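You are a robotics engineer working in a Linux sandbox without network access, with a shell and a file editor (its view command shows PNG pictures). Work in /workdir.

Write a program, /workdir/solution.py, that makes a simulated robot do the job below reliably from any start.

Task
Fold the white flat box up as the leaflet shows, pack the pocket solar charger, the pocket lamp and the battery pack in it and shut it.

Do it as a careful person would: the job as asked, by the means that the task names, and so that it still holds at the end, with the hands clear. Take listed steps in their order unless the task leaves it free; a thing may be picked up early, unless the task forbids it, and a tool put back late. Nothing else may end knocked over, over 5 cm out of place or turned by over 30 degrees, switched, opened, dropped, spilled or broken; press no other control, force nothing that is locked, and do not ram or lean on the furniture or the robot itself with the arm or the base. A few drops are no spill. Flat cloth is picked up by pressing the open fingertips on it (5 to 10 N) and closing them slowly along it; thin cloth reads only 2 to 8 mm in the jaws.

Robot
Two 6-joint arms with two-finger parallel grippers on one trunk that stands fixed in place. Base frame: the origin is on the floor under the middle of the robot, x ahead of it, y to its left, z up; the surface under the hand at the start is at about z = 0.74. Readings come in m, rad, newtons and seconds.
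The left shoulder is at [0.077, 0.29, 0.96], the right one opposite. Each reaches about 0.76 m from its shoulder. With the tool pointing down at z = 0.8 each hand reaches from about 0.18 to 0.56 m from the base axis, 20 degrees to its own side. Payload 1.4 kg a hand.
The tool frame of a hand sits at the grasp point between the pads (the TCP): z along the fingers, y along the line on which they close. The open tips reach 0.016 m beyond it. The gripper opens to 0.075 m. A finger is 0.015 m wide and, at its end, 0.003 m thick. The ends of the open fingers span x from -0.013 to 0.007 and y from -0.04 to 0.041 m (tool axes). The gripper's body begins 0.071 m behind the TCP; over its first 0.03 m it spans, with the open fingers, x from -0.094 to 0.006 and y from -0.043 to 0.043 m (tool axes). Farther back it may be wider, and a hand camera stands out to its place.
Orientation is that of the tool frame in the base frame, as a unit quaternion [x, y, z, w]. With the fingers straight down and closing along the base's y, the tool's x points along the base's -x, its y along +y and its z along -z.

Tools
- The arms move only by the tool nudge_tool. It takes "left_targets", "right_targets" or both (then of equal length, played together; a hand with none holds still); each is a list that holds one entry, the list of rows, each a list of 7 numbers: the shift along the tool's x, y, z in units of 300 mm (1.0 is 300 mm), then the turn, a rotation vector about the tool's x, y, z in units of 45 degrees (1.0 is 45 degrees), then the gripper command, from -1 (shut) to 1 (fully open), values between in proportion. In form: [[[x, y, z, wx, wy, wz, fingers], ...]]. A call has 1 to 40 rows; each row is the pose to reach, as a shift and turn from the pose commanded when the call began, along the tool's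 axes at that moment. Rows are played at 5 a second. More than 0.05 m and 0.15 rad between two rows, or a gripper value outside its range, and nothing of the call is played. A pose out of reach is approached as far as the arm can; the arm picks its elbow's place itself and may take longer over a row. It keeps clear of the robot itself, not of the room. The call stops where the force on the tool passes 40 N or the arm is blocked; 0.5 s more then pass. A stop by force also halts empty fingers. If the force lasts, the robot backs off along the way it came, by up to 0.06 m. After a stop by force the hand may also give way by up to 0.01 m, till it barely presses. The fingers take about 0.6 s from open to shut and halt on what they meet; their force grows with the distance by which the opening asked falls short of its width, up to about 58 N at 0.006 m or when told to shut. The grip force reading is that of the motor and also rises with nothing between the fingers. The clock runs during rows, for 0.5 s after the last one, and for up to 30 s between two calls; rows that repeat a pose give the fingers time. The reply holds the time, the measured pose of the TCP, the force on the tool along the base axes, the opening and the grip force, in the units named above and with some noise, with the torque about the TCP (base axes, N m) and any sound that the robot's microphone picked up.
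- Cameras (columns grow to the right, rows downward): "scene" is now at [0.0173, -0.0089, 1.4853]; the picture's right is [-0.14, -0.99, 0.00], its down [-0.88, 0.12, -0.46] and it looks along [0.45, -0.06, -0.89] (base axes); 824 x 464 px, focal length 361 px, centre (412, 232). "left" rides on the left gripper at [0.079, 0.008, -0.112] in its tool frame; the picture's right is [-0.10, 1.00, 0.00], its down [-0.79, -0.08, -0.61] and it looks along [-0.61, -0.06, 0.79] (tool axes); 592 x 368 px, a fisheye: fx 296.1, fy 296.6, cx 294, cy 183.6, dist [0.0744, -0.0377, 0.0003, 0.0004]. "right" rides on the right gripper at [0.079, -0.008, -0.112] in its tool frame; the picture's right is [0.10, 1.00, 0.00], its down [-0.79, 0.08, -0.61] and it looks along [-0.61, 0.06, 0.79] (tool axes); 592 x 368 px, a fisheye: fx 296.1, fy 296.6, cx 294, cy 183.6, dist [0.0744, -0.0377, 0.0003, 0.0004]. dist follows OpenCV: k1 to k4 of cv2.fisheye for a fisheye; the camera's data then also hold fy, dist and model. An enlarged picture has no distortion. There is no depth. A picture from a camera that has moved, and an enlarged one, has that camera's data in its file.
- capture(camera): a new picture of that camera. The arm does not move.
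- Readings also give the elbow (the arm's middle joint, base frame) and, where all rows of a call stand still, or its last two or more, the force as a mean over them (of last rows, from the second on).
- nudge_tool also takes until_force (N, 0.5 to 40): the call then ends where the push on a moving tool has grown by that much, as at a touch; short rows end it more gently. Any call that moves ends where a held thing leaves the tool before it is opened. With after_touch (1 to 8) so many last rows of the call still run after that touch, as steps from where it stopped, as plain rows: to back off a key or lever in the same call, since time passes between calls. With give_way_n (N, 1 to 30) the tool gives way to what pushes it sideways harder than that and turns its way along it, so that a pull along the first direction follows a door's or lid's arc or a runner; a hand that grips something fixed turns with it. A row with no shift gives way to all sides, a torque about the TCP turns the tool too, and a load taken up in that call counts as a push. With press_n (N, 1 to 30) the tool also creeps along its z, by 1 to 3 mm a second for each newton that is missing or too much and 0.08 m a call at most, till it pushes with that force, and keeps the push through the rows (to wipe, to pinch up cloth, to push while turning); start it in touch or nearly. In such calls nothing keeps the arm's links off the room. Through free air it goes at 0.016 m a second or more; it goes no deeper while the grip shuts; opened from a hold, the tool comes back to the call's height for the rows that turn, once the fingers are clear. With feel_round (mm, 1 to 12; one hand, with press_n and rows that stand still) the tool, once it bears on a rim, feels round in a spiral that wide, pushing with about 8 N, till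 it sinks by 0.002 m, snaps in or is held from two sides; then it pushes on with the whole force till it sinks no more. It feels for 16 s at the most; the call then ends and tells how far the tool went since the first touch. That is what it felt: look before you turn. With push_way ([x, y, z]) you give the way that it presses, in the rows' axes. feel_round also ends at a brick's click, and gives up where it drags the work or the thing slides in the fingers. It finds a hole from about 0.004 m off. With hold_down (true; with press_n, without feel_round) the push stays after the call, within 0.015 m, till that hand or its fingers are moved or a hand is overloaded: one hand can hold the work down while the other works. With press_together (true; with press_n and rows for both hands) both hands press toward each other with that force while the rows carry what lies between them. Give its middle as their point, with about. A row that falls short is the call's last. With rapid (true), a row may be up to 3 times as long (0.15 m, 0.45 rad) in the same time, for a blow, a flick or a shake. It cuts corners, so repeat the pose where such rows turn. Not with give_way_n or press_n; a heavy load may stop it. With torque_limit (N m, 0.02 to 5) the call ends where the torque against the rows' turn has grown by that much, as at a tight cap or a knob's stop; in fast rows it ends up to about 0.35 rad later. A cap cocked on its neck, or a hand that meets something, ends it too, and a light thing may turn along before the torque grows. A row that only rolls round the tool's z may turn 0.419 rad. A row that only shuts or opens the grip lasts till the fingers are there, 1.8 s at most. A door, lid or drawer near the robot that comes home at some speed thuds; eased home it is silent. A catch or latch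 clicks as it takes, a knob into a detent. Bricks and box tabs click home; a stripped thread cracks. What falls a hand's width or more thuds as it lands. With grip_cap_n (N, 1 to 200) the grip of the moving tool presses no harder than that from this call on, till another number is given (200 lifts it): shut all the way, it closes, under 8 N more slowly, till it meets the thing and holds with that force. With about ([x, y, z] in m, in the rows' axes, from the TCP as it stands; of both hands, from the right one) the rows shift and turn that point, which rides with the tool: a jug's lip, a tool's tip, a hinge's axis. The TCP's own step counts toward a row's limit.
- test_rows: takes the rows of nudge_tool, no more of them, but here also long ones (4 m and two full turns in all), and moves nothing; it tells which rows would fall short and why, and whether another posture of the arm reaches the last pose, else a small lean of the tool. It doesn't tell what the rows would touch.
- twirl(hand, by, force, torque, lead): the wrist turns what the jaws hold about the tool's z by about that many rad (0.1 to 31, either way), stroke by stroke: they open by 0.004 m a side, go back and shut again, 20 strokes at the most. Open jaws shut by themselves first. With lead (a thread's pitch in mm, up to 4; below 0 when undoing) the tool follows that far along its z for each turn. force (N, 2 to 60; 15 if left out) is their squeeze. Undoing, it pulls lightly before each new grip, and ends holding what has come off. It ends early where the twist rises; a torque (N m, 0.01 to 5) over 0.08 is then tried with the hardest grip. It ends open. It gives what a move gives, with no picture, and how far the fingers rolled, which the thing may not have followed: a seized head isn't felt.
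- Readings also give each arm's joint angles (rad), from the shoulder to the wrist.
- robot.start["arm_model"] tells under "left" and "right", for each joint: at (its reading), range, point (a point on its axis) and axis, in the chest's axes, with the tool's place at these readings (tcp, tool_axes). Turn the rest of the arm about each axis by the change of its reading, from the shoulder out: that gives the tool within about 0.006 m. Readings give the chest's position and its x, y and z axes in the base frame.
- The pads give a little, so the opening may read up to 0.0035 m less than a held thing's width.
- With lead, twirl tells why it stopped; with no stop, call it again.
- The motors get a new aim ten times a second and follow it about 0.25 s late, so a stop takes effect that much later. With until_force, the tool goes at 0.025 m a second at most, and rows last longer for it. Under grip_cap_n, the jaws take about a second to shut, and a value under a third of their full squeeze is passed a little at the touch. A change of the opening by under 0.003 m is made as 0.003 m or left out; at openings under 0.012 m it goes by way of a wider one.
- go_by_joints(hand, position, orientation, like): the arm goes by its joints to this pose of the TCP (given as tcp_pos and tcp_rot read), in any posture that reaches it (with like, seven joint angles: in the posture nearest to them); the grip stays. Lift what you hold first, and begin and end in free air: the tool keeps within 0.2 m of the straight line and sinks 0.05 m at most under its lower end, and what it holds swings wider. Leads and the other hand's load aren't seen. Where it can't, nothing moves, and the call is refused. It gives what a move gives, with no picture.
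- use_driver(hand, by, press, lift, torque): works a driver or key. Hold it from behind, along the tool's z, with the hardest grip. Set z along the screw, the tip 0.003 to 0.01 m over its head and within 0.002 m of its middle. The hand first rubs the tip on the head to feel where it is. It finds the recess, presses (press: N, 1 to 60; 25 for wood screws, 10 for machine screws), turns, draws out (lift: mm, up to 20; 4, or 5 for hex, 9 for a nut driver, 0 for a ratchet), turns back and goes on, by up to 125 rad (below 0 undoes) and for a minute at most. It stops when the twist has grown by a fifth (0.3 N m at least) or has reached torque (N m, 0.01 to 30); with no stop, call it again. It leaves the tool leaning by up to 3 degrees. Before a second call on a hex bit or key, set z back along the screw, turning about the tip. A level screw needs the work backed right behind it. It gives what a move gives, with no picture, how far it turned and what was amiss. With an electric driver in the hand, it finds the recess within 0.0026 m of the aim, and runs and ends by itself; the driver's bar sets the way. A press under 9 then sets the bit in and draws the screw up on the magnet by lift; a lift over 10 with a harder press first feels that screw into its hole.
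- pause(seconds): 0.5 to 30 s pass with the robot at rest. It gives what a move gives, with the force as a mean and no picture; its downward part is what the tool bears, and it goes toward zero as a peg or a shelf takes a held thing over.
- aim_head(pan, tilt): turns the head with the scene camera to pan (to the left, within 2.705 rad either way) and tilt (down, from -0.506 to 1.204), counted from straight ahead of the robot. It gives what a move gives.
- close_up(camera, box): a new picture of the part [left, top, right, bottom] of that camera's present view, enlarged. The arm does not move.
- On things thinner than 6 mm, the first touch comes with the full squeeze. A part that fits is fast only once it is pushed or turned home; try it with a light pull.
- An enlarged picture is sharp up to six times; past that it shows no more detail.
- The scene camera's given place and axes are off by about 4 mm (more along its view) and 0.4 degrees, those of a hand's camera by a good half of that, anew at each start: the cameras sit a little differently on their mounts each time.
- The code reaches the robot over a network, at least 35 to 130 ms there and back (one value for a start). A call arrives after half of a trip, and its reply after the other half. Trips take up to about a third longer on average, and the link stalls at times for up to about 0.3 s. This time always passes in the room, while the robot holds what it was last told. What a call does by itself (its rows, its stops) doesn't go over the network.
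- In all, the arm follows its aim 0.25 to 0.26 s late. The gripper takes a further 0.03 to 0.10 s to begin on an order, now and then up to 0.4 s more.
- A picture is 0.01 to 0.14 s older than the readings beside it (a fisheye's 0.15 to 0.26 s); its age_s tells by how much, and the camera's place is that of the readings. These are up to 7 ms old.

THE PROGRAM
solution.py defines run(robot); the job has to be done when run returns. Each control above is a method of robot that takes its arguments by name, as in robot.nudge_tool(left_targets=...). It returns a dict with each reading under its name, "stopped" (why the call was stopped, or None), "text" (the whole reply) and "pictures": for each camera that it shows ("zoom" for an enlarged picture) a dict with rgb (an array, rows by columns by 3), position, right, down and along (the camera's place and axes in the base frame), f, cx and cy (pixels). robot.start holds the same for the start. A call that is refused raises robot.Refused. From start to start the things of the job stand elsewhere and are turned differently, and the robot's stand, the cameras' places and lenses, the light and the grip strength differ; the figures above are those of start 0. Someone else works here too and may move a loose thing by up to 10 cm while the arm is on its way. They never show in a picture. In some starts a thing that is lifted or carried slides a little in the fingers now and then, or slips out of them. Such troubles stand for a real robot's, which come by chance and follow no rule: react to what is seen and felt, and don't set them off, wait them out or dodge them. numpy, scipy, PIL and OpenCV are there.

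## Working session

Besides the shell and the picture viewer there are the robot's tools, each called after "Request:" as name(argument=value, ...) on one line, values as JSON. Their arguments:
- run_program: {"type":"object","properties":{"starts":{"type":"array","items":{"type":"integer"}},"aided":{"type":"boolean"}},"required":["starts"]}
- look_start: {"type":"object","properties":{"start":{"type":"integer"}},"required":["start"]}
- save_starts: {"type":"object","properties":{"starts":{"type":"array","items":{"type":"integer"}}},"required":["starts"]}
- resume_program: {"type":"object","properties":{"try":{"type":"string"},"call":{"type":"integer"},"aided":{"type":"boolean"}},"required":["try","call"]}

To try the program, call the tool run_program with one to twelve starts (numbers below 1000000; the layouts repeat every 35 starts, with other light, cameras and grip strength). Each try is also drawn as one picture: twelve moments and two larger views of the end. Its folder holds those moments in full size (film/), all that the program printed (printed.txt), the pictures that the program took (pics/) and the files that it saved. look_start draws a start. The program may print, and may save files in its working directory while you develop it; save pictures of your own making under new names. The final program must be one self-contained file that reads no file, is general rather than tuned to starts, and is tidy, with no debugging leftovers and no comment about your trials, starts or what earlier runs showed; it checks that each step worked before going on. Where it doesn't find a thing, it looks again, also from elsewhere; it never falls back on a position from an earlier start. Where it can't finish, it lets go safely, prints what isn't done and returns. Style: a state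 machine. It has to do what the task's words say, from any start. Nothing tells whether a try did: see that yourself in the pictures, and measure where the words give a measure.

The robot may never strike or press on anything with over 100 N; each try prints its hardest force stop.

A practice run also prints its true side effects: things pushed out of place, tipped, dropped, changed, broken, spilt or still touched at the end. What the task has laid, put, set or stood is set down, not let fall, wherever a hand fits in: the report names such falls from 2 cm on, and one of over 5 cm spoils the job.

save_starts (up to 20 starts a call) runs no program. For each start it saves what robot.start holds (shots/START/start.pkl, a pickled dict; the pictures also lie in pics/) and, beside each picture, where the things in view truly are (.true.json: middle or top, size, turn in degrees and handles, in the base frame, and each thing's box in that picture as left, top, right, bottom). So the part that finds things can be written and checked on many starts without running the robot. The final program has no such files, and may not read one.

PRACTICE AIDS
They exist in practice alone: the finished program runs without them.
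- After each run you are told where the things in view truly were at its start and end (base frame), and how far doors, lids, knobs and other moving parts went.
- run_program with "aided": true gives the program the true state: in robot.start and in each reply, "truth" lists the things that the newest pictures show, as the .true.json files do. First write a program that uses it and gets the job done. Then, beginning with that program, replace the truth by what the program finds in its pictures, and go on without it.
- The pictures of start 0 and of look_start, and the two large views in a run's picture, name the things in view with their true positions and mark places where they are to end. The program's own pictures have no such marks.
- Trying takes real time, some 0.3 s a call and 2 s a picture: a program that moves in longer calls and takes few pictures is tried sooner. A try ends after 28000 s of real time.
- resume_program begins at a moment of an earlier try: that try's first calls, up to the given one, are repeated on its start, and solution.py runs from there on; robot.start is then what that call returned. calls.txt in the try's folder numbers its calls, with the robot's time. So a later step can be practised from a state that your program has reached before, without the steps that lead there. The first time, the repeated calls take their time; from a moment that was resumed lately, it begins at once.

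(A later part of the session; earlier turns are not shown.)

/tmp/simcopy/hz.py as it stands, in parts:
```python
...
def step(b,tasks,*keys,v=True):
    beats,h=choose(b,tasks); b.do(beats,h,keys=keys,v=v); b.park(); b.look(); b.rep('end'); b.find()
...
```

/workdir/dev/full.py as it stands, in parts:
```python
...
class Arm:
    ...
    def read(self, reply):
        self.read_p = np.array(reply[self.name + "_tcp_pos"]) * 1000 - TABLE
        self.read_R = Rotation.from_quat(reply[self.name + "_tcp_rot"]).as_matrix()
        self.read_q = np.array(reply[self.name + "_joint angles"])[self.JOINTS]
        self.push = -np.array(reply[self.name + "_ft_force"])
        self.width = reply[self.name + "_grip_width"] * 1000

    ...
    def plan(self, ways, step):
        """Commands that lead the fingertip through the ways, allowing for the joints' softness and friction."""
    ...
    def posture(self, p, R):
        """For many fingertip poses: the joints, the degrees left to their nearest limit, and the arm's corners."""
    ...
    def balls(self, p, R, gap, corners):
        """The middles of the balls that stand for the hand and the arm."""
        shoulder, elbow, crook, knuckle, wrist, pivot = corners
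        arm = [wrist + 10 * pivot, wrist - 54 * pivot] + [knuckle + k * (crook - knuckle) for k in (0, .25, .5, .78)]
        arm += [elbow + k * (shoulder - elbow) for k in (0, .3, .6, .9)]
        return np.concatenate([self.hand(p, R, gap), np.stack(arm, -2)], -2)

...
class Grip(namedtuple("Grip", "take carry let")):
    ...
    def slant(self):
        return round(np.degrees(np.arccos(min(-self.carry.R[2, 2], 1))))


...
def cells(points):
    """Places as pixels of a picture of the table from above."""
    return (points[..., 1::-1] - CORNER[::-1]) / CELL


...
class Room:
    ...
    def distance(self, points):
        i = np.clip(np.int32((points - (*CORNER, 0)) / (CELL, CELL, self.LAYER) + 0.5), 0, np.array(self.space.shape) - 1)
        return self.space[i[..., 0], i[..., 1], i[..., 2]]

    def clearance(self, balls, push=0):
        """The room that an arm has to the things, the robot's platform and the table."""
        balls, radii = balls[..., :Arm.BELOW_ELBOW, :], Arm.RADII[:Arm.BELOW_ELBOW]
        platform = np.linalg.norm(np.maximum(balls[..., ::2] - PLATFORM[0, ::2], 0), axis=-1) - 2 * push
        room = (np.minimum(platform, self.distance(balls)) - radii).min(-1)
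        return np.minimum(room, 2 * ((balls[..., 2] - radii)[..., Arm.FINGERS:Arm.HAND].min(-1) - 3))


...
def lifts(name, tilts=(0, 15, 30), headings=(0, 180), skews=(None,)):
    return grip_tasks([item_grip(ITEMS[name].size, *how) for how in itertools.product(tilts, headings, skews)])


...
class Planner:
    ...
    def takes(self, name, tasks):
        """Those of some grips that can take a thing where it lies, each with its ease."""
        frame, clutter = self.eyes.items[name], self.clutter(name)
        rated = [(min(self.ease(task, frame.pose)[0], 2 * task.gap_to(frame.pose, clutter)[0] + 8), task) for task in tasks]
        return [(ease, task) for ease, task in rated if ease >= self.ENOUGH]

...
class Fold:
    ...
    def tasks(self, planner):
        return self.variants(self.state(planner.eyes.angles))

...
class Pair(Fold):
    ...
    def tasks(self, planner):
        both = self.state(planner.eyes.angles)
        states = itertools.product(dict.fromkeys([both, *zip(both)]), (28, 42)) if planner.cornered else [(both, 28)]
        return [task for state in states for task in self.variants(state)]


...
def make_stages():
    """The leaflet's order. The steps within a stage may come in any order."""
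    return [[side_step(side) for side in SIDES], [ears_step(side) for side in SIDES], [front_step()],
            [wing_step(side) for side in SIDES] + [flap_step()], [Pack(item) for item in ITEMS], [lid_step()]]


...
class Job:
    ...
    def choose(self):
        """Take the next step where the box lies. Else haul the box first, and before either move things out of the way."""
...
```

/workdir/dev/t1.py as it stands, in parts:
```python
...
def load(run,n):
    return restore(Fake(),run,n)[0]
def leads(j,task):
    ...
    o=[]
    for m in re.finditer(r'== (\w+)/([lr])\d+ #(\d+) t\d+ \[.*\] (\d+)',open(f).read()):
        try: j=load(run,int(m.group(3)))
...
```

```bash
cd /workdir; cat parts/30_plan.py
```

```text
# ---------------------------------------------------------------------------------------------------- the planning

def solid(points, radii=0):
    """Balls as rows of x, y, z and radius."""
    return np.c_[points, np.broadcast_to(radii, len(points))]


class Task:
    """A skill given to one hand, with the poses that stand for it when places are compared."""

    def __init__(self, beats, worker, grip=None):
        self.beats, self.worker, self.grip, self.failures = beats, worker, grip, 0
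        self.hands = (worker, OTHER[worker])
        self.poses, self.pairs = ([], []), set()
        last, index = [Way(), Way()], [None, None]
        for beat in beats:
            for i in range(max(map(len, beat.ways))):
                for role, ways in enumerate(beat.ways):
                    if i < len(ways):
                        last[role] = follow(last[role], ways[i])
                        index[role] = self.keep(role, last[role])
                if None not in index:
                    self.pairs.add(tuple(index))
            if beat.leave:
                index[0 if beat.ways[0] else 1] = None
        self.balls = np.concatenate([solid(Arm.hand(*way[:3]), Arm.RADII[:Arm.HAND]) for way in sum(self.poses, [])])

    def keep(self, role, way):
        for i, known in enumerate(self.poses[role]):
            if np.linalg.norm(known.p - way.p) < 14 and np.trace(known.R.T @ way.R) > 1 + 2 * cosd(7):
                if np.linalg.norm(way.force) > np.linalg.norm(known.force):
                    self.poses[role][i] = known._replace(force=way.force)
                return i
        self.poses[role].append(way)
        return len(self.poses[role]) - 1

    def gap_to(self, places, points):
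        """For many places: the least room between the hands and some points."""
        return (KDTree(points).query(placed(np.atleast_2d(places), self.balls[:, :3]))[0] - self.balls[:, 3]).min(1)

    def low_balls(self, frame):
        low = self.balls[self.balls[:, 2] - self.balls[:, 3] < 26]
        return solid(frame.outer(low[:, :3]), low[:, 3])

    def ease(self, arms, room, places, least=0):
        """For many places: the degrees left to the joints' limits, or less where room is short. Rough under least."""
        ease, alive, spin = np.full(len(places), 20.0), np.arange(len(places)), spins(places)

        def tip(way):
            return spin[alive] @ way.p + places[alive] * (1, 1, 0), spin[alive] @ way.R

        def joints(role, way):
            return arms[self.hands[role]].posture(*tip(way))[1]

        def figure(role, way):
            arm, pose = arms[self.hands[role]], tip(way)
            return arm.balls(*pose, way.gap, arm.posture(*pose)[2])

        def elbow_room(role, way):
            balls = figure(role, way)
            space = room.clearance(balls, np.linalg.norm(way.force))
            return (np.minimum(space, lookup(room.inside, balls[:, :2]).min(1) - 3) if way.force[2] < -2.5 else space) / 2

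        def between_arms(a, b):
            return apart(figure(0, self.poses[0][a]), figure(1, self.poses[1][b])) / 2 - 3

        everyone = [(role, way) for role in (0, 1) for way in self.poses[role]]
        for test, cases in ((joints, [case for k in range(4) for case in everyone[k::4]]), (elbow_room, everyone),
                            (between_arms, self.pairs)):
            for case in cases:
                if len(alive):
                    ease[alive] = np.minimum(ease[alive], test(*case))
                    alive = alive[ease[alive] > least]
        return ease - 4 * self.failures


def tasks_of(skills):
    return [Task(beats, hand) for beats in skills for hand in HANDS]


def grip_tasks(grips):
    return [Task(grip.take + grip.let, hand, grip) for grip in grips for hand in HANDS]


@functools.lru_cache(None)
def lifts(name, tilts=(0, 15, 30), headings=(0, 180), skews=(None,)):
    return grip_tasks([item_grip(ITEMS[name].size, *how) for how in itertools.product(tilts, headings, skews)])


def box_grips(angles):
    """The ways to hold the box in its present shape. A raised lid is in the way of all."""
    if angles["back wall"] > 55:
        return []
    standing = [side for side, name in SIDES.items() if angles[name + " side"] > 68]
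    flat = [side for side, name in SIDES.items() if angles[name + " side"] < 14]
    return side_grips(standing) + ear_grips(flat) + (front_grips() if angles["front wall"] > 80 else [])


def grid(*axes):
    return np.stack(np.meshgrid(*axes, indexing="ij"), -1).astype(float)


def swept(shapes, balls=()):
    """The distance of each cell of the plan from some outlines and balls."""
    mask = empty_plan()
    for shape in shapes:
        paint_hull(mask, cells(shape), 1)
    for ball in balls:
        cv2.circle(mask, tuple(np.int32(cells(ball[:3]).round()).tolist()), int(round(ball[3] / CELL)), 1, -1)
    return distance_from(mask)


class Planner:
    """Chooses skills, places for the box with the hauls that lead there, and places for things in the way."""

    ENOUGH, GOOD = 1.5, 5
    TAKE, STEP_SERVED, THING_IN_THE_WAY = 9, 22, 25
    SHIFT_GRIPS = (((0, 15, 30, -15, 42), (0, 180)), ((36, 46, 53), (0, 180), (0, -14, 14)),
                   ((46, 53), (0, 180), (-27, 27)), ((36, 44, 50, 52, 54), (90, 270), (0, -2, 2)))

    def __init__(self, arms, eyes):
        self.arms, self.eyes, self.room = arms, eyes, eyes.room
        self.stuck, self.cornered = set(), False

    def ease(self, task, places, least=0):
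        return task.ease(self.arms, self.room, np.atleast_2d(places), least)

    def best_ease(self, tasks, places):
        ease = np.zeros(len(places))
        for task in tasks:
            poor = np.flatnonzero(ease < 2 * self.GOOD)
            if len(poor):
                ease[poor] = np.maximum(ease[poor], self.ease(task, places[poor], self.GOOD - 2))
        return ease

    def things(self):
        """The outlines of the things that still lie on the table."""
        return {name: frame.outer(block(ITEMS[name].size)) for name, frame in self.eyes.items.items()
                if not self.eyes.in_tray(frame) and not self.eyes.on_lid(frame)}

    def touched(self, task, frame):
        return [name for name, points in self.things().items() if task.gap_to(frame.pose, points)[0] < 5]

    def pick(self, tasks, frame):
        """The best of some tasks at one place, or None. A box that can no longer be hauled leaves little choice."""
        least = self.ENOUGH if box_grips(self.eyes.angles) else -15
        rated = [(ease, self.touched(task, frame), task) for task in tasks for ease in self.ease(task, frame.pose, least)
                 if ease > least]
        rated = [(min(ease, 14) + ease / 10 - 7 * len(names), task) for ease, names, task in rated
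                 if self.stuck.isdisjoint(names)]
        return max(rated, key=lambda r: r[0])[1] if rated else None

    def margins(self, places):
        """How far the box keeps from other things and from the platform, and its middle from the table's edge."""
        points = placed(places, footprint(self.eyes.angles))
        middle = placed(places, [(u, v, 0) for u in (-20, 95) for v in (-55, 55)])
        return np.stack([self.room.distance(points).min(1) - 16, points[..., 0].min(1) - 175,
                         lookup(self.room.inside, middle).min(1) - 15], -1)

    def crowding(self, places, margin, names=ITEMS):
        """How many of some things lie within a margin of the box."""
        middle = Frame(450, -200, 0)
        near = swept([middle.outer(outline) for outline in outlines(self.eyes.angles).values()]) < margin
        count, spin = np.zeros(len(places)), spins(places)
        for points in [points for name, points in self.things().items() if name in names]:
            count += lookup(near, middle.outer((points[::2] - (places * (1, 1, 0))[:, None]) @ spin)).any(1)
        return count

    def haul_costs(self, mesh, start, grips):
        """Seconds to each place of a mesh, and the way back from it. Layer 0 is the box let go, the others held."""
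        places, size = mesh.reshape(-1, 3), mesh[..., 0].size
        margins = self.margins(places)
        allowed = np.flatnonzero((margins >= np.minimum(margins[start] - 3, 0)).all(1))
        toll, index = np.zeros(size), np.arange(size).reshape(mesh.shape[:3])
        toll[allowed] = (3 * self.crowding(places[allowed], 10) + 40 * self.crowding(places[allowed], 10, self.stuck)
                         - np.minimum(margins[allowed], 0).sum(1) / 10)
        edges = [([start], [start], [1])]
        for layer, task in enumerate(grips, 1):
            ease = np.zeros(size)
            ease[allowed] = self.ease(task, places[allowed])
            held = np.flatnonzero(ease > self.ENOUGH)
            strain = np.maximum(2 * self.GOOD - ease, 0)
            if not len(held):
                continue
            touches = task.gap_to(places[held], np.concatenate([[up(-99)], *self.things().values()])) < 5
            cost = self.TAKE + strain[held] + self.THING_IN_THE_WAY * touches + max(task.grip.slant() - 30, 0)
            edges.append((held, held + layer * size, cost))
            for shift in list(itertools.product((-1, 0, 1), repeat=3))[:13]:
                beside = np.roll(index, shift, (0, 1, 2)).ravel()[held]
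                ok = (ease[beside] > self.ENOUGH) & (abs(places[beside] - places[held])[:, :2].max(1) < 21)
                a, b = held[ok], beside[ok]
                cost = np.linalg.norm(vec(0.2, 0.2, 0.35) * shift) + (toll + strain / 10)[[a, b]].mean(0)
                edges.append((a + layer * size, b + layer * size, cost))
        a, b, cost = map(np.concatenate, zip(*edges))
        graph = sparse.csr_matrix((cost, (a, b)), shape=[size * (len(grips) + 1)] * 2)
        cost, back = dijkstra(graph, directed=False, indices=start, return_predecessors=True)
        return cost[:size] - np.minimum(margins, 0).sum(1), back

    def hauls(self, stages):
        """Hauls to a place that serves the first stage, and as many of the next as pays. Gives them and the tasks.

        A stage is a list of steps in free order, and a step a list of tasks to choose from.
        """
        pose, grips = self.eyes.box.pose, grip_tasks(box_grips(self.eyes.angles))
        mesh = grid(np.arange(220, 640, 20) + (pose[0] + 10) % 20 - 10, np.arange(-460, 260, 20) + (pose[1] + 10) % 20 - 10,
                    np.arange(-180, 180, 10) + (pose[2] + 180) % 10)
        places = mesh.reshape(-1, 3)
        start = np.linalg.norm(places - pose, axis=1).argmin()
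        cost, back = self.haul_costs(mesh, start, grips)
        cost[start] = np.inf
        alive = np.flatnonzero(np.isfinite(cost))
        for margin, names in ((30, ITEMS), (30, self.stuck), (70, self.stuck), (110, self.stuck), (150, self.stuck)):
            cost[alive] += self.THING_IN_THE_WAY * self.crowding(places[alive], margin, names)
        worth = np.full(len(places), -np.inf)
        for k, stage in enumerate(stages):
            eases = np.array([self.best_ease(tasks, places[alive]) for tasks in stage])
            served = eases > self.GOOD - 2
            gain = (served * (self.STEP_SERVED / len(stage) ** 0.5 - 2.5 * np.maximum(2 * self.GOOD - eases, 0))).sum(0)
            worth[alive] = worth[alive] + gain if k else np.where(served.any(0), gain - cost[alive], -np.inf)
            alive = alive[served.all(0)]
            if not len(alive):
                break
        if not np.isfinite(worth.max()):
            self.cornered = True
            raise Trouble("no place for the box is within reach")
        nodes = [worth.argmax()]
        while nodes[0] != start:
            nodes.insert(0, back[nodes[0]])
        legs = [(grips[layer - 1], places[np.array(list(leg)) % len(places)])
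                for layer, leg in itertools.groupby(nodes, lambda node: node // len(places)) if layer]
        end = Frame(*places[nodes[-1]])
        return legs, [task for stage in stages[:2] for tasks in stage for task in [self.pick(tasks, end)] if task]

    def sweep(self, legs, tasks, frame):
        """The distance of each cell from what some hauls, and then some tasks, pass over."""
        frames = [frame] + [Frame(*pose) for _, path in legs for pose in fine_path(path)]
        balls = [task.low_balls(Frame(*path[end])) for task, path in legs for end in (0, -1)]
        balls += [task.low_balls(frames[-1]) for task in tasks]
        shapes = [f.outer(outline) for f in frames for outline in outlines(self.eyes.angles).values()]
        return swept(shapes, np.concatenate(balls) if balls else ())

    def in_the_way(self, legs, tasks):
        """The things that the first of some hauls, or else the first of some tasks, would touch."""
        there = self.sweep([], [], self.eyes.box)
        if not legs:
            return (self.touched(tasks[0], self.eyes.box)
                    + [name for name, points in self.things().items() if lookup(there, points).min() == 0]
                    + [name for name, frame in self.eyes.items.items() if self.eyes.on_lid(frame)])
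        task, path = legs[0]
        passed, end = self.sweep(legs[:1], [], self.eyes.box), self.sweep([], [], Frame(*path[-1]))
        return [name for name, points in self.things().items()
                if lookup(passed, points).min() < min(9, lookup(there, points).min() - 2) or lookup(end, points).min() < 15
                or name in self.touched(task, self.eyes.box)]

    def clutter(self, name):
        """Points on the other things and on the box's raised panels."""
        card = self.eyes.box.outer(footprint(self.eyes.angles))
        return np.concatenate([card[card[:, 2] > 8]] + [frame.outer(block(ITEMS[other].size))
                                                        for other, frame in self.eyes.items.items() if other != name])

    def takes(self, name, tasks):
        """Those of some grips that can take a thing where it lies, each with its ease."""
        frame, clutter = self.eyes.items[name], self.clutter(name)
        rated = [(min(self.ease(task, frame.pose)[0], 2 * task.gap_to(frame.pose, clutter)[0] + 8), task) for task in tasks]
        return [(ease, task) for ease, task in rated if ease >= self.ENOUGH]

    def far_things(self):
        """The things that lie where neither hand could lift them."""
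        return [name for name in self.things()
                if all(self.ease(task, self.eyes.items[name].pose)[0] < self.ENOUGH + 1 for task in lifts(name))]

    def freedom(self, name, places):
        """For many places: the room to spare for a thing that is to lie on the table, in view and clear of all else."""
        others = swept([self.eyes.box.outer(o) for o in outlines(self.eyes.angles).values()]
                       + [points for n, points in self.things().items() if n != name])
        points = placed(places, block(ITEMS[name].size))
        return np.min([lookup(self.room.inside, points) - 26, lookup(self.room.in_view, points) - 12,
                       self.room.distance(points) - 25, lookup(others, points) - 24], 0).min(1)

    def handiness(self, name, places):
        """For many places: the ease with which a thing would be lifted there."""
        handy, clutter = np.zeros(len(places)), self.clutter(name)
        for task in lifts(name):
            ease = self.ease(task, places) - task.grip.slant() / 10
            better = np.flatnonzero(ease > np.minimum(handy, 8) + 0.5)
            better = better[task.gap_to(places[better], clutter) > 6] if len(better) else better
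            handy[better] = ease[better]
        return handy

    def places_aside(self, name, keep_clear):
        """Handy places on the table where a thing would be out of the way, and what each is worth."""
        places = grid(np.arange(220, 700, 20), np.arange(-640, 340, 20), np.arange(-180, 180, 30)).reshape(-1, 3)
        places = places[self.freedom(name, places) > 0]
        clear = lookup(keep_clear, placed(places, block(ITEMS[name].size))).min(1)
        handy = self.handiness(name, places)
        far = np.linalg.norm(places[:, :2] - self.eyes.items[name].pose[:2], axis=1)
        worth = (np.minimum(clear, 60) + 5 * np.minimum(handy, 8) - far / 20
                 + np.minimum(np.linalg.norm(places[:, :2] - (420, -40), axis=1), 400) / 5)
        usable = (handy > 2) & (clear > 16)
        return places[usable], worth[usable]

    def shift(self, name, legs, tasks):
        """A grip and a better place for a thing, or None. Where the table has no room it rides on the hauled lid."""
        box, clutter = self.eyes.box, self.clutter(name)
        choices = [self.places_aside(name, self.sweep(legs, tasks, box))]
        if legs and name in self.things():
            seat = box.outer((115, 1.25 * ITEMS[name].slot, 0))
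            choices.append((seat + vec(up(0), up(180)) + up(box.pose[2]), 0))
        for (places, worth), grips in itertools.product(choices, self.SHIFT_GRIPS):
            takes, ratings = self.takes(name, lifts(name, *grips)) if len(places) else [], []
            for ease, task in takes:
                ease = np.minimum(self.ease(task, places), ease)
                possible = (ease > self.ENOUGH) & (task.gap_to(places, clutter) > 3)
                ratings.append(np.where(possible, worth + 3 * np.minimum(ease, 8) - task.grip.slant() / 3, -np.inf))
            if np.isfinite(ratings).any():
                take, place = np.unravel_index(np.argmax(ratings), np.shape(ratings))
                return takes[take][1], Frame(*places[place])
        self.stuck.add(name)


def fine_path(path):
    """The poses of a haul, with its corners rounded and at most five degrees between them."""
    path = np.c_[path[:, :2], np.degrees(np.unwrap(np.radians(path[:, 2])))]
    middles = (path[:-1] + path[1:]) / 2
    corners = (middles[:-1] + 2 * path[1:-1] + middles[1:]) / 4
    return np.array([path[0], *(pose for pair in zip(middles, [*corners, path[-1]]) for pose in pair)])
```

```bash
cd /workdir/dev; cat > t2.py <<'EOF'
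from t1 import *
import matplotlib
EOF
cat > t2.py <<'EOF'
from t1 import *
j=load('184_start232',496)
H=j.hands; rec=[]
def mv(ways,step=45):
    rec.append(ways); raise KeyboardInterrupt
H.move=mv
nxt=j.choose(); print(nxt.__name__, j.step.name, j.eyes.items[j.step.item].pose)
try: nxt()
except KeyboardInterrupt: pass
arm=H.arms['right']; ways=rec[0]['right']
cmds,_=arm.plan(ways,45)
for w in ways:
    q,room,c=arm.posture(w.p,w.R); b=arm.balls(w.p,w.R,50,c)
    d=H.room.distance(b)-Arm.RADII
    print(w.p.round(),np.degrees(q).round(),round(float(room)),'clear',round(float(H.room.clearance(b))),'ball',d.argmin(),d.min().round(),b[d.argmin()].round())
print(len(cmds))
img=np.zeros((*PLAN.shape[:2],3),np.uint8); img[H.room.inside>0]=(90,90,90); img[H.room.taken]=(160,60,60); img[H.room.space[:,:,12]==0]=(255,120,120)
k=3; img=cv2.resize(img,None,fx=k,fy=k,interpolation=0)
for i,w in enumerate(ways):
    b=arm.balls(w.p,w.R,50,arm.posture(w.p,w.R)[2])
    if i%3==0 or i==len(ways)-1:
      for p,r in zip(b[:19],Arm.RADII): cv2.circle(img,tuple(int(x) for x in cells(p)*k),int(r/CELL*k),(0,255,int(255*i/len(ways))),1)
cv2.imwrite('/workdir/pics/route232.png',img[::-1,::-1,::-1])
EOF
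python3 t2.py
```

```text
pack pack the battery pack [ 372.8 -516.   150.5]
[ 250. -465.  190.] [-43.   1. 110.  67.  89.  -3.] 21 clear 27 ball 4 27.0 [ 222. -494.  280.]
[ 274. -478.  176.] [-42.   3. 110.  61.  88.  -4.] 27 clear 36 ball 4 36.0 [ 242. -505.  265.]
[ 297. -489.  160.] [-40.   7. 110.  55.  88.  -4.] 32 clear 43 ball 4 43.0 [ 263. -514.  249.]
[ 321. -499.  144.] [-39.  10. 110.  49.  88.  -5.] 36 clear 43 ball 9 43.0 [ 367. -530.  239.]
[ 345. -507.  128.] [-37.  13. 110.  43.  87.  -6.] 38 clear 26 ball 9 26.0 [ 387. -534.  226.]
[ 368. -513.  110.] [-36.  17. 110.  37.  87.  -6.] 38 clear 11 ball 9 11.0 [ 408. -536.  210.]
[ 368. -513.   79.] [-36.  20. 114.  30.  87.  -6.] 40 clear 6 ball 14 6.0 [ 406. -542.  280.]
7
```

```bash
cd /workdir/dev; cat > t2.py <<'EOF'
from t1 import *
j=load('184_start232',496)
print([(t.worker,t.grip.slant(),round(float(e),1)) for e,t in j.planner.takes('battery pack',lifts('battery pack'))])
for f in sorted(glob.glob('/workdir/runs/18[04]*/trace.txt')):
    run=f.split('/')[-2]; o=[]
    for m in re.finditer(r'== (\w+)/([lr])\d+ #(\d+) t\d+ \[.*\] (\d+)',open(f).read()):
        if m.group(1) not in('ls','rs','li'): continue
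        try: j=load(run,int(m.group(3)))
        except Exception as e: continue
        steps=[s for st in make_stages() for s in st if ''.join(w[0] for w in s.name.split()[-2:] if w!='the')==m.group(1) and not s.item]
        T=steps[0].tasks(j.planner)
        if int(m.group(4))<len(T): o.append('%s%s%s'%(m.group(1),m.group(4),str(leads(j,T[int(m.group(4))])).replace(' ','')))
    print(run,*o)
EOF
timeout 500 python3 t2.py
```

```text
[('right', 15, 3.1), ('right', 30, 17.1)]
180_start212 rs15[(47,14),(52,12)] ls16[(91,14),(58,12)] li23[(57,24),(103,20)]
180_start215 rs17[(61,14),(77,12)] ls16[(73,14),(65,12)] li4[(70,24),(89,20)]
180_start216 rs10[(77,14),(90,12)] ls5[(72,14),(88,12)] li31[(60,24),(102,20)]
180_start217 rs4[(83,14),(84,12)] ls3[(63,14),(78,12)] li23[(52,24),(124,20)]
180_start218 rs4[(80,14),(79,12)] ls3[(56,14),(73,12)] li23[(50,24),(105,20)] li23[(50,24),(105,20)] li23[(49,24),(105,20)] li23[(49,24),(105,20)]
180_start219
180_start220 ls5[(71,14),(91,12)] rs4[(90,14),(75,12)] li31[(105,24),(96,20)] li33[(103,24),(102,20)] li33[(103,24),(102,20)] li33[(103,24),(103,20)]
180_start221 rs17[(64,14),(97,12)] ls3[(62,14),(59,12)] li31[(104,24),(90,20)]
184_start222 rs4[(85,14),(87,12)] ls5[(79,14),(92,12)] ls11[(79,14),(100,12)] li23[(53,24),(102,20)]
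184_start223 rs4[(85,14),(104,12)] ls5[(93,14),(48,12)] ls5[(93,14),(45,12)] li25[(83,24),(76,20)]
184_start224 rs4[(72,14),(79,12)] ls5[(76,14),(83,12)] li23[(48,24),(113,20)]
184_start225 rs17[(56,14),(83,12)] ls16[(82,14),(47,12)] li4[(72,24),(72,20)]
184_start226 rs10[(85,14),(82,12)] ls5[(69,14),(93,12)] ls11[(68,14),(103,12)] li31[(63,24),(96,20)]
184_start227 rs15[(44,14),(47,12)] ls16[(74,14),(46,12)] li23[(66,24),(82,20)]
184_start228 rs15[(41,14),(76,12)] ls16[(82,14),(52,12)] li23[(70,24),(82,20)] li23[(70,24),(82,20)]
184_start230 rs17[(58,14),(88,12)] ls16[(79,14),(57,12)] li23[(70,24),(85,20)] li23[(71,24),(85,20)]
184_start232 rs15[(48,10),(62,12)] ls5[(67,14),(98,12)] li23[(38,24),(115,20)]
184_start233 rs15[(50,14),(74,12)] ls16[(83,14),(60,12)] li6[(105,24),(59,20)] li6[(106,24),(59,20)] li6[(106,24),(59,20)]
184_start234 rs17[(68,10),(69,12)] ls16[(84,10),(41,12)] li29[(78,24),(93,20)] li29[(78,24),(93,20)] li29[(78,24),(93,20)]
184_start243 rs4[(114,14),(78,12)] ls11[(68,14),(132,12)] ls11[(68,14),(132,12)] ls11[(68,14),(132,12)] li23[(46,24),(136,20)]
```

```bash
cd /workdir; for d in runs/184_*; do tail -2 $d/trace.txt | tr '\n' ' ' | cut -c1-170; echo; done; cat parts/40_see.py
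```

```text
  agree #494 0.90   seen #494 [365.  -75.5  76.4] bw90 lid92 fl88  s(4 -55 -0) l(5 1 -1) b(4 48 1) 

  agree #512 0.91   seen #512 [355.5  32.5  67.3] bw90 lid92 fl88  s(9 -52 0) l(4 1 2) b(8 52 -1) 

  agree #465 0.95   seen #465 [436.    1.5 -73.8] bw90 lid92 fl88  s(6 -48 0) l(5 8 0) b(4 63 -4) 

  agree #514 0.96   seen #514 [363.5 -89.5  60.5] bw90 lid92 fl88  s(2 -52 -0) l(2 1 1) b(5 46 -3) 

  agree #534 0.92   seen #534 [365.  -39.5 -80.4] bw90 lid92 fl88  s(6 -49 0) l(3 7 0) b(7 60 -2) 

  agree #505 0.93   seen #505 [400.5   9.   61. ] bw90 lid92 fl88  s(3 -54 2) l(8 -0 3) b(8 48 -1) 

  agree #510 0.94   seen #510 [380.5  -6.   53.4] bw90 lid92 fl88  s(6 -53 0) l(7 1 2) b(13 51 -0) 

  agree #536 0.95   seen #536 [384.   -4.   52.7] bw90 lid92 fl88  s(3 -54 -1) l(4 2 2) b(4 52 0) 

  agree #579 0.92   seen #579 [ 355.  -188.5   65.2] bw90 lid92 fl88  s(6 -50 -1) l(7 6 -1) b(4 53 2) 

  agree #517 0.92   seen #517 [371. -20. -67.] bw90 lid92 fl88  s(3 -51 0) l(7 5 -3) b(8 57 -0) 

  agree #535 0.95   seen #535 [397.  -44.  -60.8] bw90 lid92 fl88  s(7 -50 -0) l(8 7 0) b(8 58 -1) 

  agree #529 0.95   seen #529 [466.  -54.  -63.5] bw90 lid92 fl88 box(0 -1 -1|0) s(10 -46 0) l(6 9 -0) b(10 63 -2) 



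# ---------------------------------------------------------------------------------------------------- the seeing

def cut_edges():
    """For the panels whose corrugated edge shows when they stand: points on that edge and their outward normals."""
    edges = {}
    for name, panel in PANELS.items():
        if name.endswith(("side", "ear", "inner wall", "wing", "flap")):
            outline, points = np.array(panel.outline), []
            for a, b in zip(outline, np.roll(outline, -1, 0)):
                outward = unit(b - a)[::-1] * (1, -1)
                outward *= np.sign(outward @ (a - outline.mean(0)))
                if outward @ np.cross((*panel.axis, 0), up(-1))[:2] > -0.5 and not (name.endswith("side") and abs(outward[0]) > 0.5):
                    n = int(np.linalg.norm(b - a) / 3)
                    points += [(*p, THICKNESS / 2, *outward, 0) for p in np.linspace(a, b, 2 * n + 1)[1::2]]
            edges[name] = np.hsplit(np.array(points), 2)
    return edges


CUT_EDGES = cut_edges()
FACES = {name: np.array([(*p, z) for z in (0.8, THICKNESS) for p in panel.outline]) for name, panel in PANELS.items()}


def climb(score, x, steps, rounds):
    """The best place near x, by ever smaller steps along each axis."""
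    x, steps, best = np.array(x, float), np.array(steps, float), score(x)
    for _ in range(rounds):
        for _ in range(5):
            before = best
            for step in np.r_[np.diag(steps), -np.diag(steps)]:
                value = score(x + step)
                if value > best:
                    x, best = x + step, value
            if best == before:
                break
        steps /= 2
    return x, best


def box_candidates(view, angles, count=3):
    """Poses at which the box, a bright shape on dark ground, fits the picture best."""
    pixels = view.pixels(PLAN)
    light = cv2.copyMakeBorder(sample(tones(view.rgb), pixels)[..., 0], 60, 60, 60, 60, cv2.BORDER_REPLICATE)
    shapes, fits = outlines(angles).values(), []
    for yaw in range(-180, 180, 5):
        shape = np.zeros((121, 121), np.uint8)
        for outline in shapes:
            paint(shape, (outline @ rz(yaw).T)[:, 1::-1] / CELL + 60, 1)
        ring = cv2.dilate(shape, np.ones((7, 7))) - shape
        lining = shape - cv2.erode(shape, np.ones((7, 7)))
        fit = cv2.matchTemplate(light, np.float32(lining / lining.sum() - ring / ring.sum()), cv2.TM_CCORR)
        fit *= view.shows(pixels) & (np.linalg.norm(PLAN, axis=-1) < 900)
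        fits.append((fit.max(), *PLAN.reshape(-1, 3)[fit.argmax(), :2], yaw))
    chosen = []
    for _, *pose in sorted(fits, reverse=True):
        if all(abs(wrap(pose[2] - other[2])) > 25 for other in chosen):
            chosen.append(pose)
    return chosen[:count]


def colours(view, box):
    """The tones of the table around the flat blank, and those of the blank."""
    picture = tones(view.rgb)
    ring, lining = (view.pixels(box.outer(RIM + k * RIM_NORMALS)) for k in (16, -12))
    around = sample(picture, ring[view.shows(ring)])
    table = np.median(around[around[:, 1] >= np.percentile(around[:, 1], 35)], 0)
    return table, np.median(sample(picture, lining[view.shows(lining)]), 0)


def item_candidates(view, table, hidden, name, near=None):
    """The places where something of a thing's colour and shape lies in full view, and how well each fits."""
    item, found = ITEMS[name], []
    own, corners = np.array(item.colour, bool), block(item.size, -1)
    balanced = view.rgb * np.exp(vec(1, 0, -1) * (table[1] - 0.1) / 2 - table[0])
    vivid = balanced[..., own].min(-1) - balanced[..., ~own].max(-1) > item.strength
    mask = cv2.morphologyEx(np.uint8(vivid & (hidden == 0)), cv2.MORPH_CLOSE, np.ones((5, 5)))
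    for outline in cv2.findContours(mask, cv2.RETR_EXTERNAL, cv2.CHAIN_APPROX_SIMPLE)[0]:
        hull = np.float32(cv2.convexHull(outline)[:, 0])
        middle, sides, yaw = cv2.minAreaRect(np.float32(view.ground(hull, item.size[2] / 2)[:, :2]))
        size = sides[0] * sides[1] / (item.size[0] * item.size[1])
        if size < 0.3 or (size > 2.2 and not near) or not view.shows(hull, 1).all():
            continue

        def overlap(pose):
            model = cv2.convexHull(np.float32(view.pixels(Frame(*pose).outer(corners))))
            shared = cv2.intersectConvexConvex(model, hull)[0]
            return shared / (cv2.contourArea(model) + cv2.contourArea(hull) - shared)

        starts = [near.pose] if near else [(*middle, yaw), (*middle, yaw + 90)]
        pose, fit = max((climb(overlap, start, (4, 4, 8), 5) for start in starts), key=lambda f: f[1])
        found.append((Frame(*pose), fit))
    return found


class Sight:
    """A picture of the head camera, read for where it shows card and where bare table."""

    def __init__(self, view, table, white, arms, room):
        self.view, self.table, self.white = view, table, white
        self.hidden = np.zeros(view.rgb.shape[:2], np.uint8)
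        for balls in arms:
            sizes = (Arm.RADII + 14) * view.focal[0] / np.maximum((balls - view.place) @ view.axes[:, 2], 50)
            for pixel, size in zip(np.clip(view.pixels(balls), -9999, 9999), sizes):
                cv2.circle(self.hidden, tuple(map(int, pixel)), int(size), 1, -1)
        paint_hull(self.hidden, view.pixels(np.maximum(PLATFORM, (60, -np.inf, 0))), 1)
        clear = self.hidden == 0
        if room:
            ground = view.ground(np.stack(np.meshgrid(*map(np.arange, view.size)), -1))
            clear &= lookup((room.inside > 5) & (distance_from(room.taken) > 5), ground)
        light, blue = np.moveaxis((tones(view.rgb) - table) / (white - table), -1, 0)
        self.card = np.float32(np.clip(4 * np.maximum(light, 0.85 * blue) - 2.1, -1, 1) * clear)
        brown = white[1] - tones(view.rgb, 1.3)[..., 1]
        self.brown = np.float32(np.clip(brown / 0.25, 0, 1) * (brown < 0.8) * (self.hidden == 0))

    def ignore(self, items):
        for name, frame in items.items():
            for image in (self.card, self.brown):
                paint_hull(image, self.view.pixels(frame.outer(block(ITEMS[name].size, 4))), 0)
        return self

    def in_view(self):
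        pixels = self.view.pixels(PLAN)
        return self.view.shows(pixels) & (sample(self.hidden, pixels) == 0)

    def bare_table(self):
        """The cells of the plan that have the table's colour."""
        light, blue = np.moveaxis(sample(tones(self.view.rgb, 1.2), self.view.pixels(PLAN)) - self.table, -1, 0)
        contrast = self.table[1] - self.white[1]
        return self.in_view() & (-0.7 < light) & (light < 0.36) & (-0.42 * contrast < blue) & (blue < 0.16)

    def silhouette(self, frame, moves):
        mask = np.zeros(self.card.shape, np.uint8)
        for name, face in FACES.items():
            paint_hull(mask, self.view.pixels(frame.outer(face @ moves[name][0].T + moves[name][1])), 1)
        return mask

    def score(self, pose, moves):
        """Square millimetres of card under the model, less those of table, plus its cut edges that are seen."""
        frame, view = Frame(*pose), self.view
        mask = self.silhouette(frame, moves)
        area = cv2.mean(self.card, mask)[0] * cv2.countNonZero(mask) * ((frame.origin - view.place) @ view.axes[:, 2] / view.focal[0]) ** 2
        points = frame.outer(np.concatenate([p @ moves[name][0].T + moves[name][1] for name, (p, _) in CUT_EDGES.items()]))
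        normals = np.concatenate([n @ moves[name][0].T for name, (_, n) in CUT_EDGES.items()]) @ frame.axes.T
        facing = np.clip(2 * normals @ unit(view.place - frame.origin), 0, 1)
        return area + 24 * facing @ sample(self.brown, view.pixels(points))

    def agreement(self, pose, angles):
        """The share of the band along the model's outline that looks as it should."""
        mask = self.silhouette(Frame(*pose), hinges(angles))
        band = (cv2.dilate(mask, np.ones((13, 13))) > cv2.erode(mask, np.ones((13, 13)))) & (self.card != 0)
        return np.mean((self.card[band] > 0) == (mask[band] > 0)) if band.sum() > 600 else np.nan

    def place_box(self, pose, angles, coarse=8):
        moves = hinges(angles)
        return climb(lambda x: self.score(x, moves), pose, (coarse, coarse, coarse / 3), int(np.log2(coarse)) + 2)

    def fit_box(self, pose, guesses, free):
        """The pose and the free angles that fit best, starting from the best of some guesses at the angles."""
        (pose, _), angles = max(((self.place_box(pose, angles), angles) for angles in guesses), key=lambda fit: fit[0][1])
        for name in free:
            trials = ({**angles, name: angle} for angle in (angles[name], *range(-30 * ("ear" in name), 130, 3)))
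            angles = max(trials, key=lambda trial: self.score(pose, hinges(trial)) - 0.5 * abs(trial[name] - angles[name]))
        x, _ = climb(lambda x: self.score(x[:3], hinges({**angles, **dict(zip(free, x[3:]))})),
                     (*pose, *(angles[name] for name in free)), (2, 2, 0.7, *[4] * len(free)), 3)
        return x[:3], {**angles, **dict(zip(free, x[3:]))}


class Eyes:
    """The head camera, and what it has last seen of the box and the three things."""

    GAZES = ((-0.3, 1.1), (0.25, 1.1), (-0.85, 1.1), (-0.3, 0.85))

    def __init__(self, hands):
        self.hands, self.correction, self.gaze = hands, np.zeros((2, 3)), None
        self.wide = self.colours = self.room = self.box = None
        self.angles, self.items, self.doubted = dict(FLAT), {}, {}

    def view(self, picture):
        view = View(picture)
        return view.moved((self.correction @ view.axes.T).ravel())

    def sight(self, picture, arms=None):
        return Sight(self.view(picture), *self.colours, arms or self.hands.figures(), self.room)

    def capture(self, gaze):
        if gaze != self.gaze:
            self.hands.call("aim_head", pan=gaze[0], tilt=gaze[1])
        self.gaze, self.wide = gaze, self.hands.call("capture", camera="scene")["pictures"]["scene"]
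        return self.wide

    def close_up(self, points, margin):
        wide = self.view(self.wide)
        pixels = wide.pixels(np.concatenate([points + (x, y, 0) for x in (-margin, margin) for y in (-margin, margin)]))
        half = wide.size * np.clip((np.ptp(pixels, axis=0) / wide.size).max(), 0.2, 1) / 2
        middle = np.clip((pixels.min(0) + pixels.max(0)) / 2, half, wide.size - half)
        box = [int(edge) for edge in (*(middle - half), *(middle + half))]
        return self.sight(self.hands.call("close_up", camera="scene", box=box)["pictures"]["zoom"])

    def find_blank(self):
        """Find the flat blank anew. Its known shape also tells how the camera sits on its mount."""
        for gaze in self.GAZES:
            wide, fits = self.view(self.capture(gaze)), []
            for pose in box_candidates(wide, FLAT):
                self.colours = colours(wide, Frame(*pose))
                sight = self.sight(self.wide)
                pose = sight.place_box(pose, FLAT)[0]
                fits.append((sight.agreement(pose, FLAT), *pose))
            for _, *pose in sorted(np.nan_to_num(fits).tolist(), reverse=True):
                self.box = Frame(*pose)
                self.colours = colours(wide, self.box)
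                sight = self.close_up(self.box.outer(RIM), 25)
                self.box = Frame(*sight.place_box(pose, FLAT, 4)[0])
                by, _, share = align(sight.view, self.box, sight.hidden, (6, 0.01), (12, 8, 4, 2.5, 2))
                if share > 0.7:
                    self.correction = self.correction + by.reshape(2, 3) @ sight.view.axes
                    return
        raise Trouble("the flat box is not to be seen")

    def loose(self):
        """The outlines of what may be moved."""
        return ([self.box.outer(outline) for outline in outlines(self.angles).values()]
                + [frame.outer(block(ITEMS[name].size)) for name, frame in self.items.items()])

    def in_tray(self, frame):
        return (abs(self.box.inner(frame.outer(block((60, 25, 0))))[:, :2]) < (54, 97)).all()

    def on_lid(self, frame):
        return (abs(self.box.inner(frame.origin)[:2] - (120, 0)) < (55, 88)).all()

    def box_lies_at(self, box):
        """What lies in the tray or on the open lid goes along with the box."""
        for name, frame in self.items.items():
            if self.in_tray(frame) or self.on_lid(frame):
                place = box.outer(self.box.inner(frame.origin))
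                self.items[name] = Frame(*place[:2], frame.pose[2] + box.pose[2] - self.box.pose[2])
        self.box = box

    def spot(self, sight, names, least):
        """Note where the sight shows the things, and return those that it does not show."""
        missing = []
        for name in names:
            expected = self.items.get(name, self.box).origin
            found = [(fit - np.linalg.norm(frame.origin - expected) / 1000, frame)
                     for frame, fit in item_candidates(sight.view, sight.table, sight.hidden, name)
                     if fit > (0.4 if self.in_tray(frame) else least) and np.linalg.norm(frame.origin - expected) < 600]
            if found:
                self.items[name] = max(found, key=lambda f: f[0])[1]
            else:
                missing.append(name)
        return missing

    def find_items(self, names):
        """Look closely where the things were, then over the whole table, then all round with the hands aside."""
        def missing_from_close(names):
            known = [self.items[name].origin for name in names if name in self.items]
            return self.spot(self.close_up(np.array(known), 70), names, 0.8) if known else names

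        names, usual = missing_from_close(names), self.gaze
        for hand, gazes in ((None, [usual]), ("right", self.GAZES), ("left", self.GAZES)):
            if names and hand:
                self.hands.stand_aside(hand)
            for gaze in gazes:
                if names:
                    self.spot(self.sight(self.capture(gaze)), names, 0.7)
                    names = missing_from_close(names)
        if self.gaze != usual:
            self.capture(usual)
        if names:
            raise Trouble("the %s is not to be seen" % names[0])

    def find_box(self, guesses, free):
        """Fit the box's pose and free angles where it was, or else wherever it is. Gives the sight that showed it."""
        pose, fits = self.box.pose, []
        for gaze in (None, self.gaze, *self.GAZES):
            if gaze:
                wide = self.sight(self.capture(gaze)).ignore(self.items)
                starts = [(start, angles) for angles in guesses for start in box_candidates(wide.view, angles)]
                starts = [start for start in starts
                          if start[1]["back wall"] < 55 or cosd(start[0][2] - self.box.pose[2]) > 0]
                starts += [(self.box.pose + (x, y, 0), guesses[0]) for x in (-60, 0, 60) for y in (-60, 0, 60)]
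                pose = max((wide.place_box(*start) for start in starts), key=lambda fit: fit[1])[0]
            sight = self.close_up(Frame(*pose).outer(np.concatenate([footprint(angles) for angles in guesses])), 25)
            pose, angles = sight.ignore(self.items).fit_box(pose, guesses, free)
            fits.append((np.nan_to_num(sight.agreement(pose, angles)), sight, pose, angles))
            if fits[-1][0] > 0.85:
                break
        agreement, sight, pose, angles = max(fits, key=lambda fit: fit[0])
        if agreement < 0.75:
            raise Trouble("the box is not to be seen")
        self.box_lies_at(Frame(*pose[:2], wrap(pose[2])))
        self.angles = angles
        return sight

    def doubt(self, name, frame):
        """Break off over a thing that seems moved, unless a good look has already shown that this is just where it is."""
        before, self.doubted[name] = self.doubted.get(name), frame
        if not before or np.linalg.norm(before.origin - frame.origin) > 4 or abs(sind(before.pose[2] - frame.pose[2])) > 0.07:
            raise Trouble("the %s seems to have been moved" % name)

    def confirm_box(self):
        """With the hands over the box, see that it still lies where it was."""
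        sight = self.close_up(self.box.outer(footprint(self.angles)), 25).ignore(self.items)
        if sight.agreement(self.box.pose, self.angles) < 0.72:
            self.doubt("box", self.box)

    def confirm_item(self, name, calibration):
        """With a hand over a thing, see through that hand's camera just where it lies."""
        hand, frame = calibration.arm.name, self.items[name]
        view, _ = calibration.view(self.hands.call("capture", camera=hand)["pictures"][hand])
        seen, fit = max(item_candidates(view, np.median(calibration.tables, 0), 0, name, frame),
                        key=lambda found: found[1], default=(frame, 0))
        if fit < 0.6 or np.linalg.norm(seen.origin - frame.origin) > 16 or (fit > 0.85 and abs(seen.pose[2] - frame.pose[2]) > 15):
            self.doubt(name, frame)
            return frame
        return seen if fit > 0.85 else frame
```

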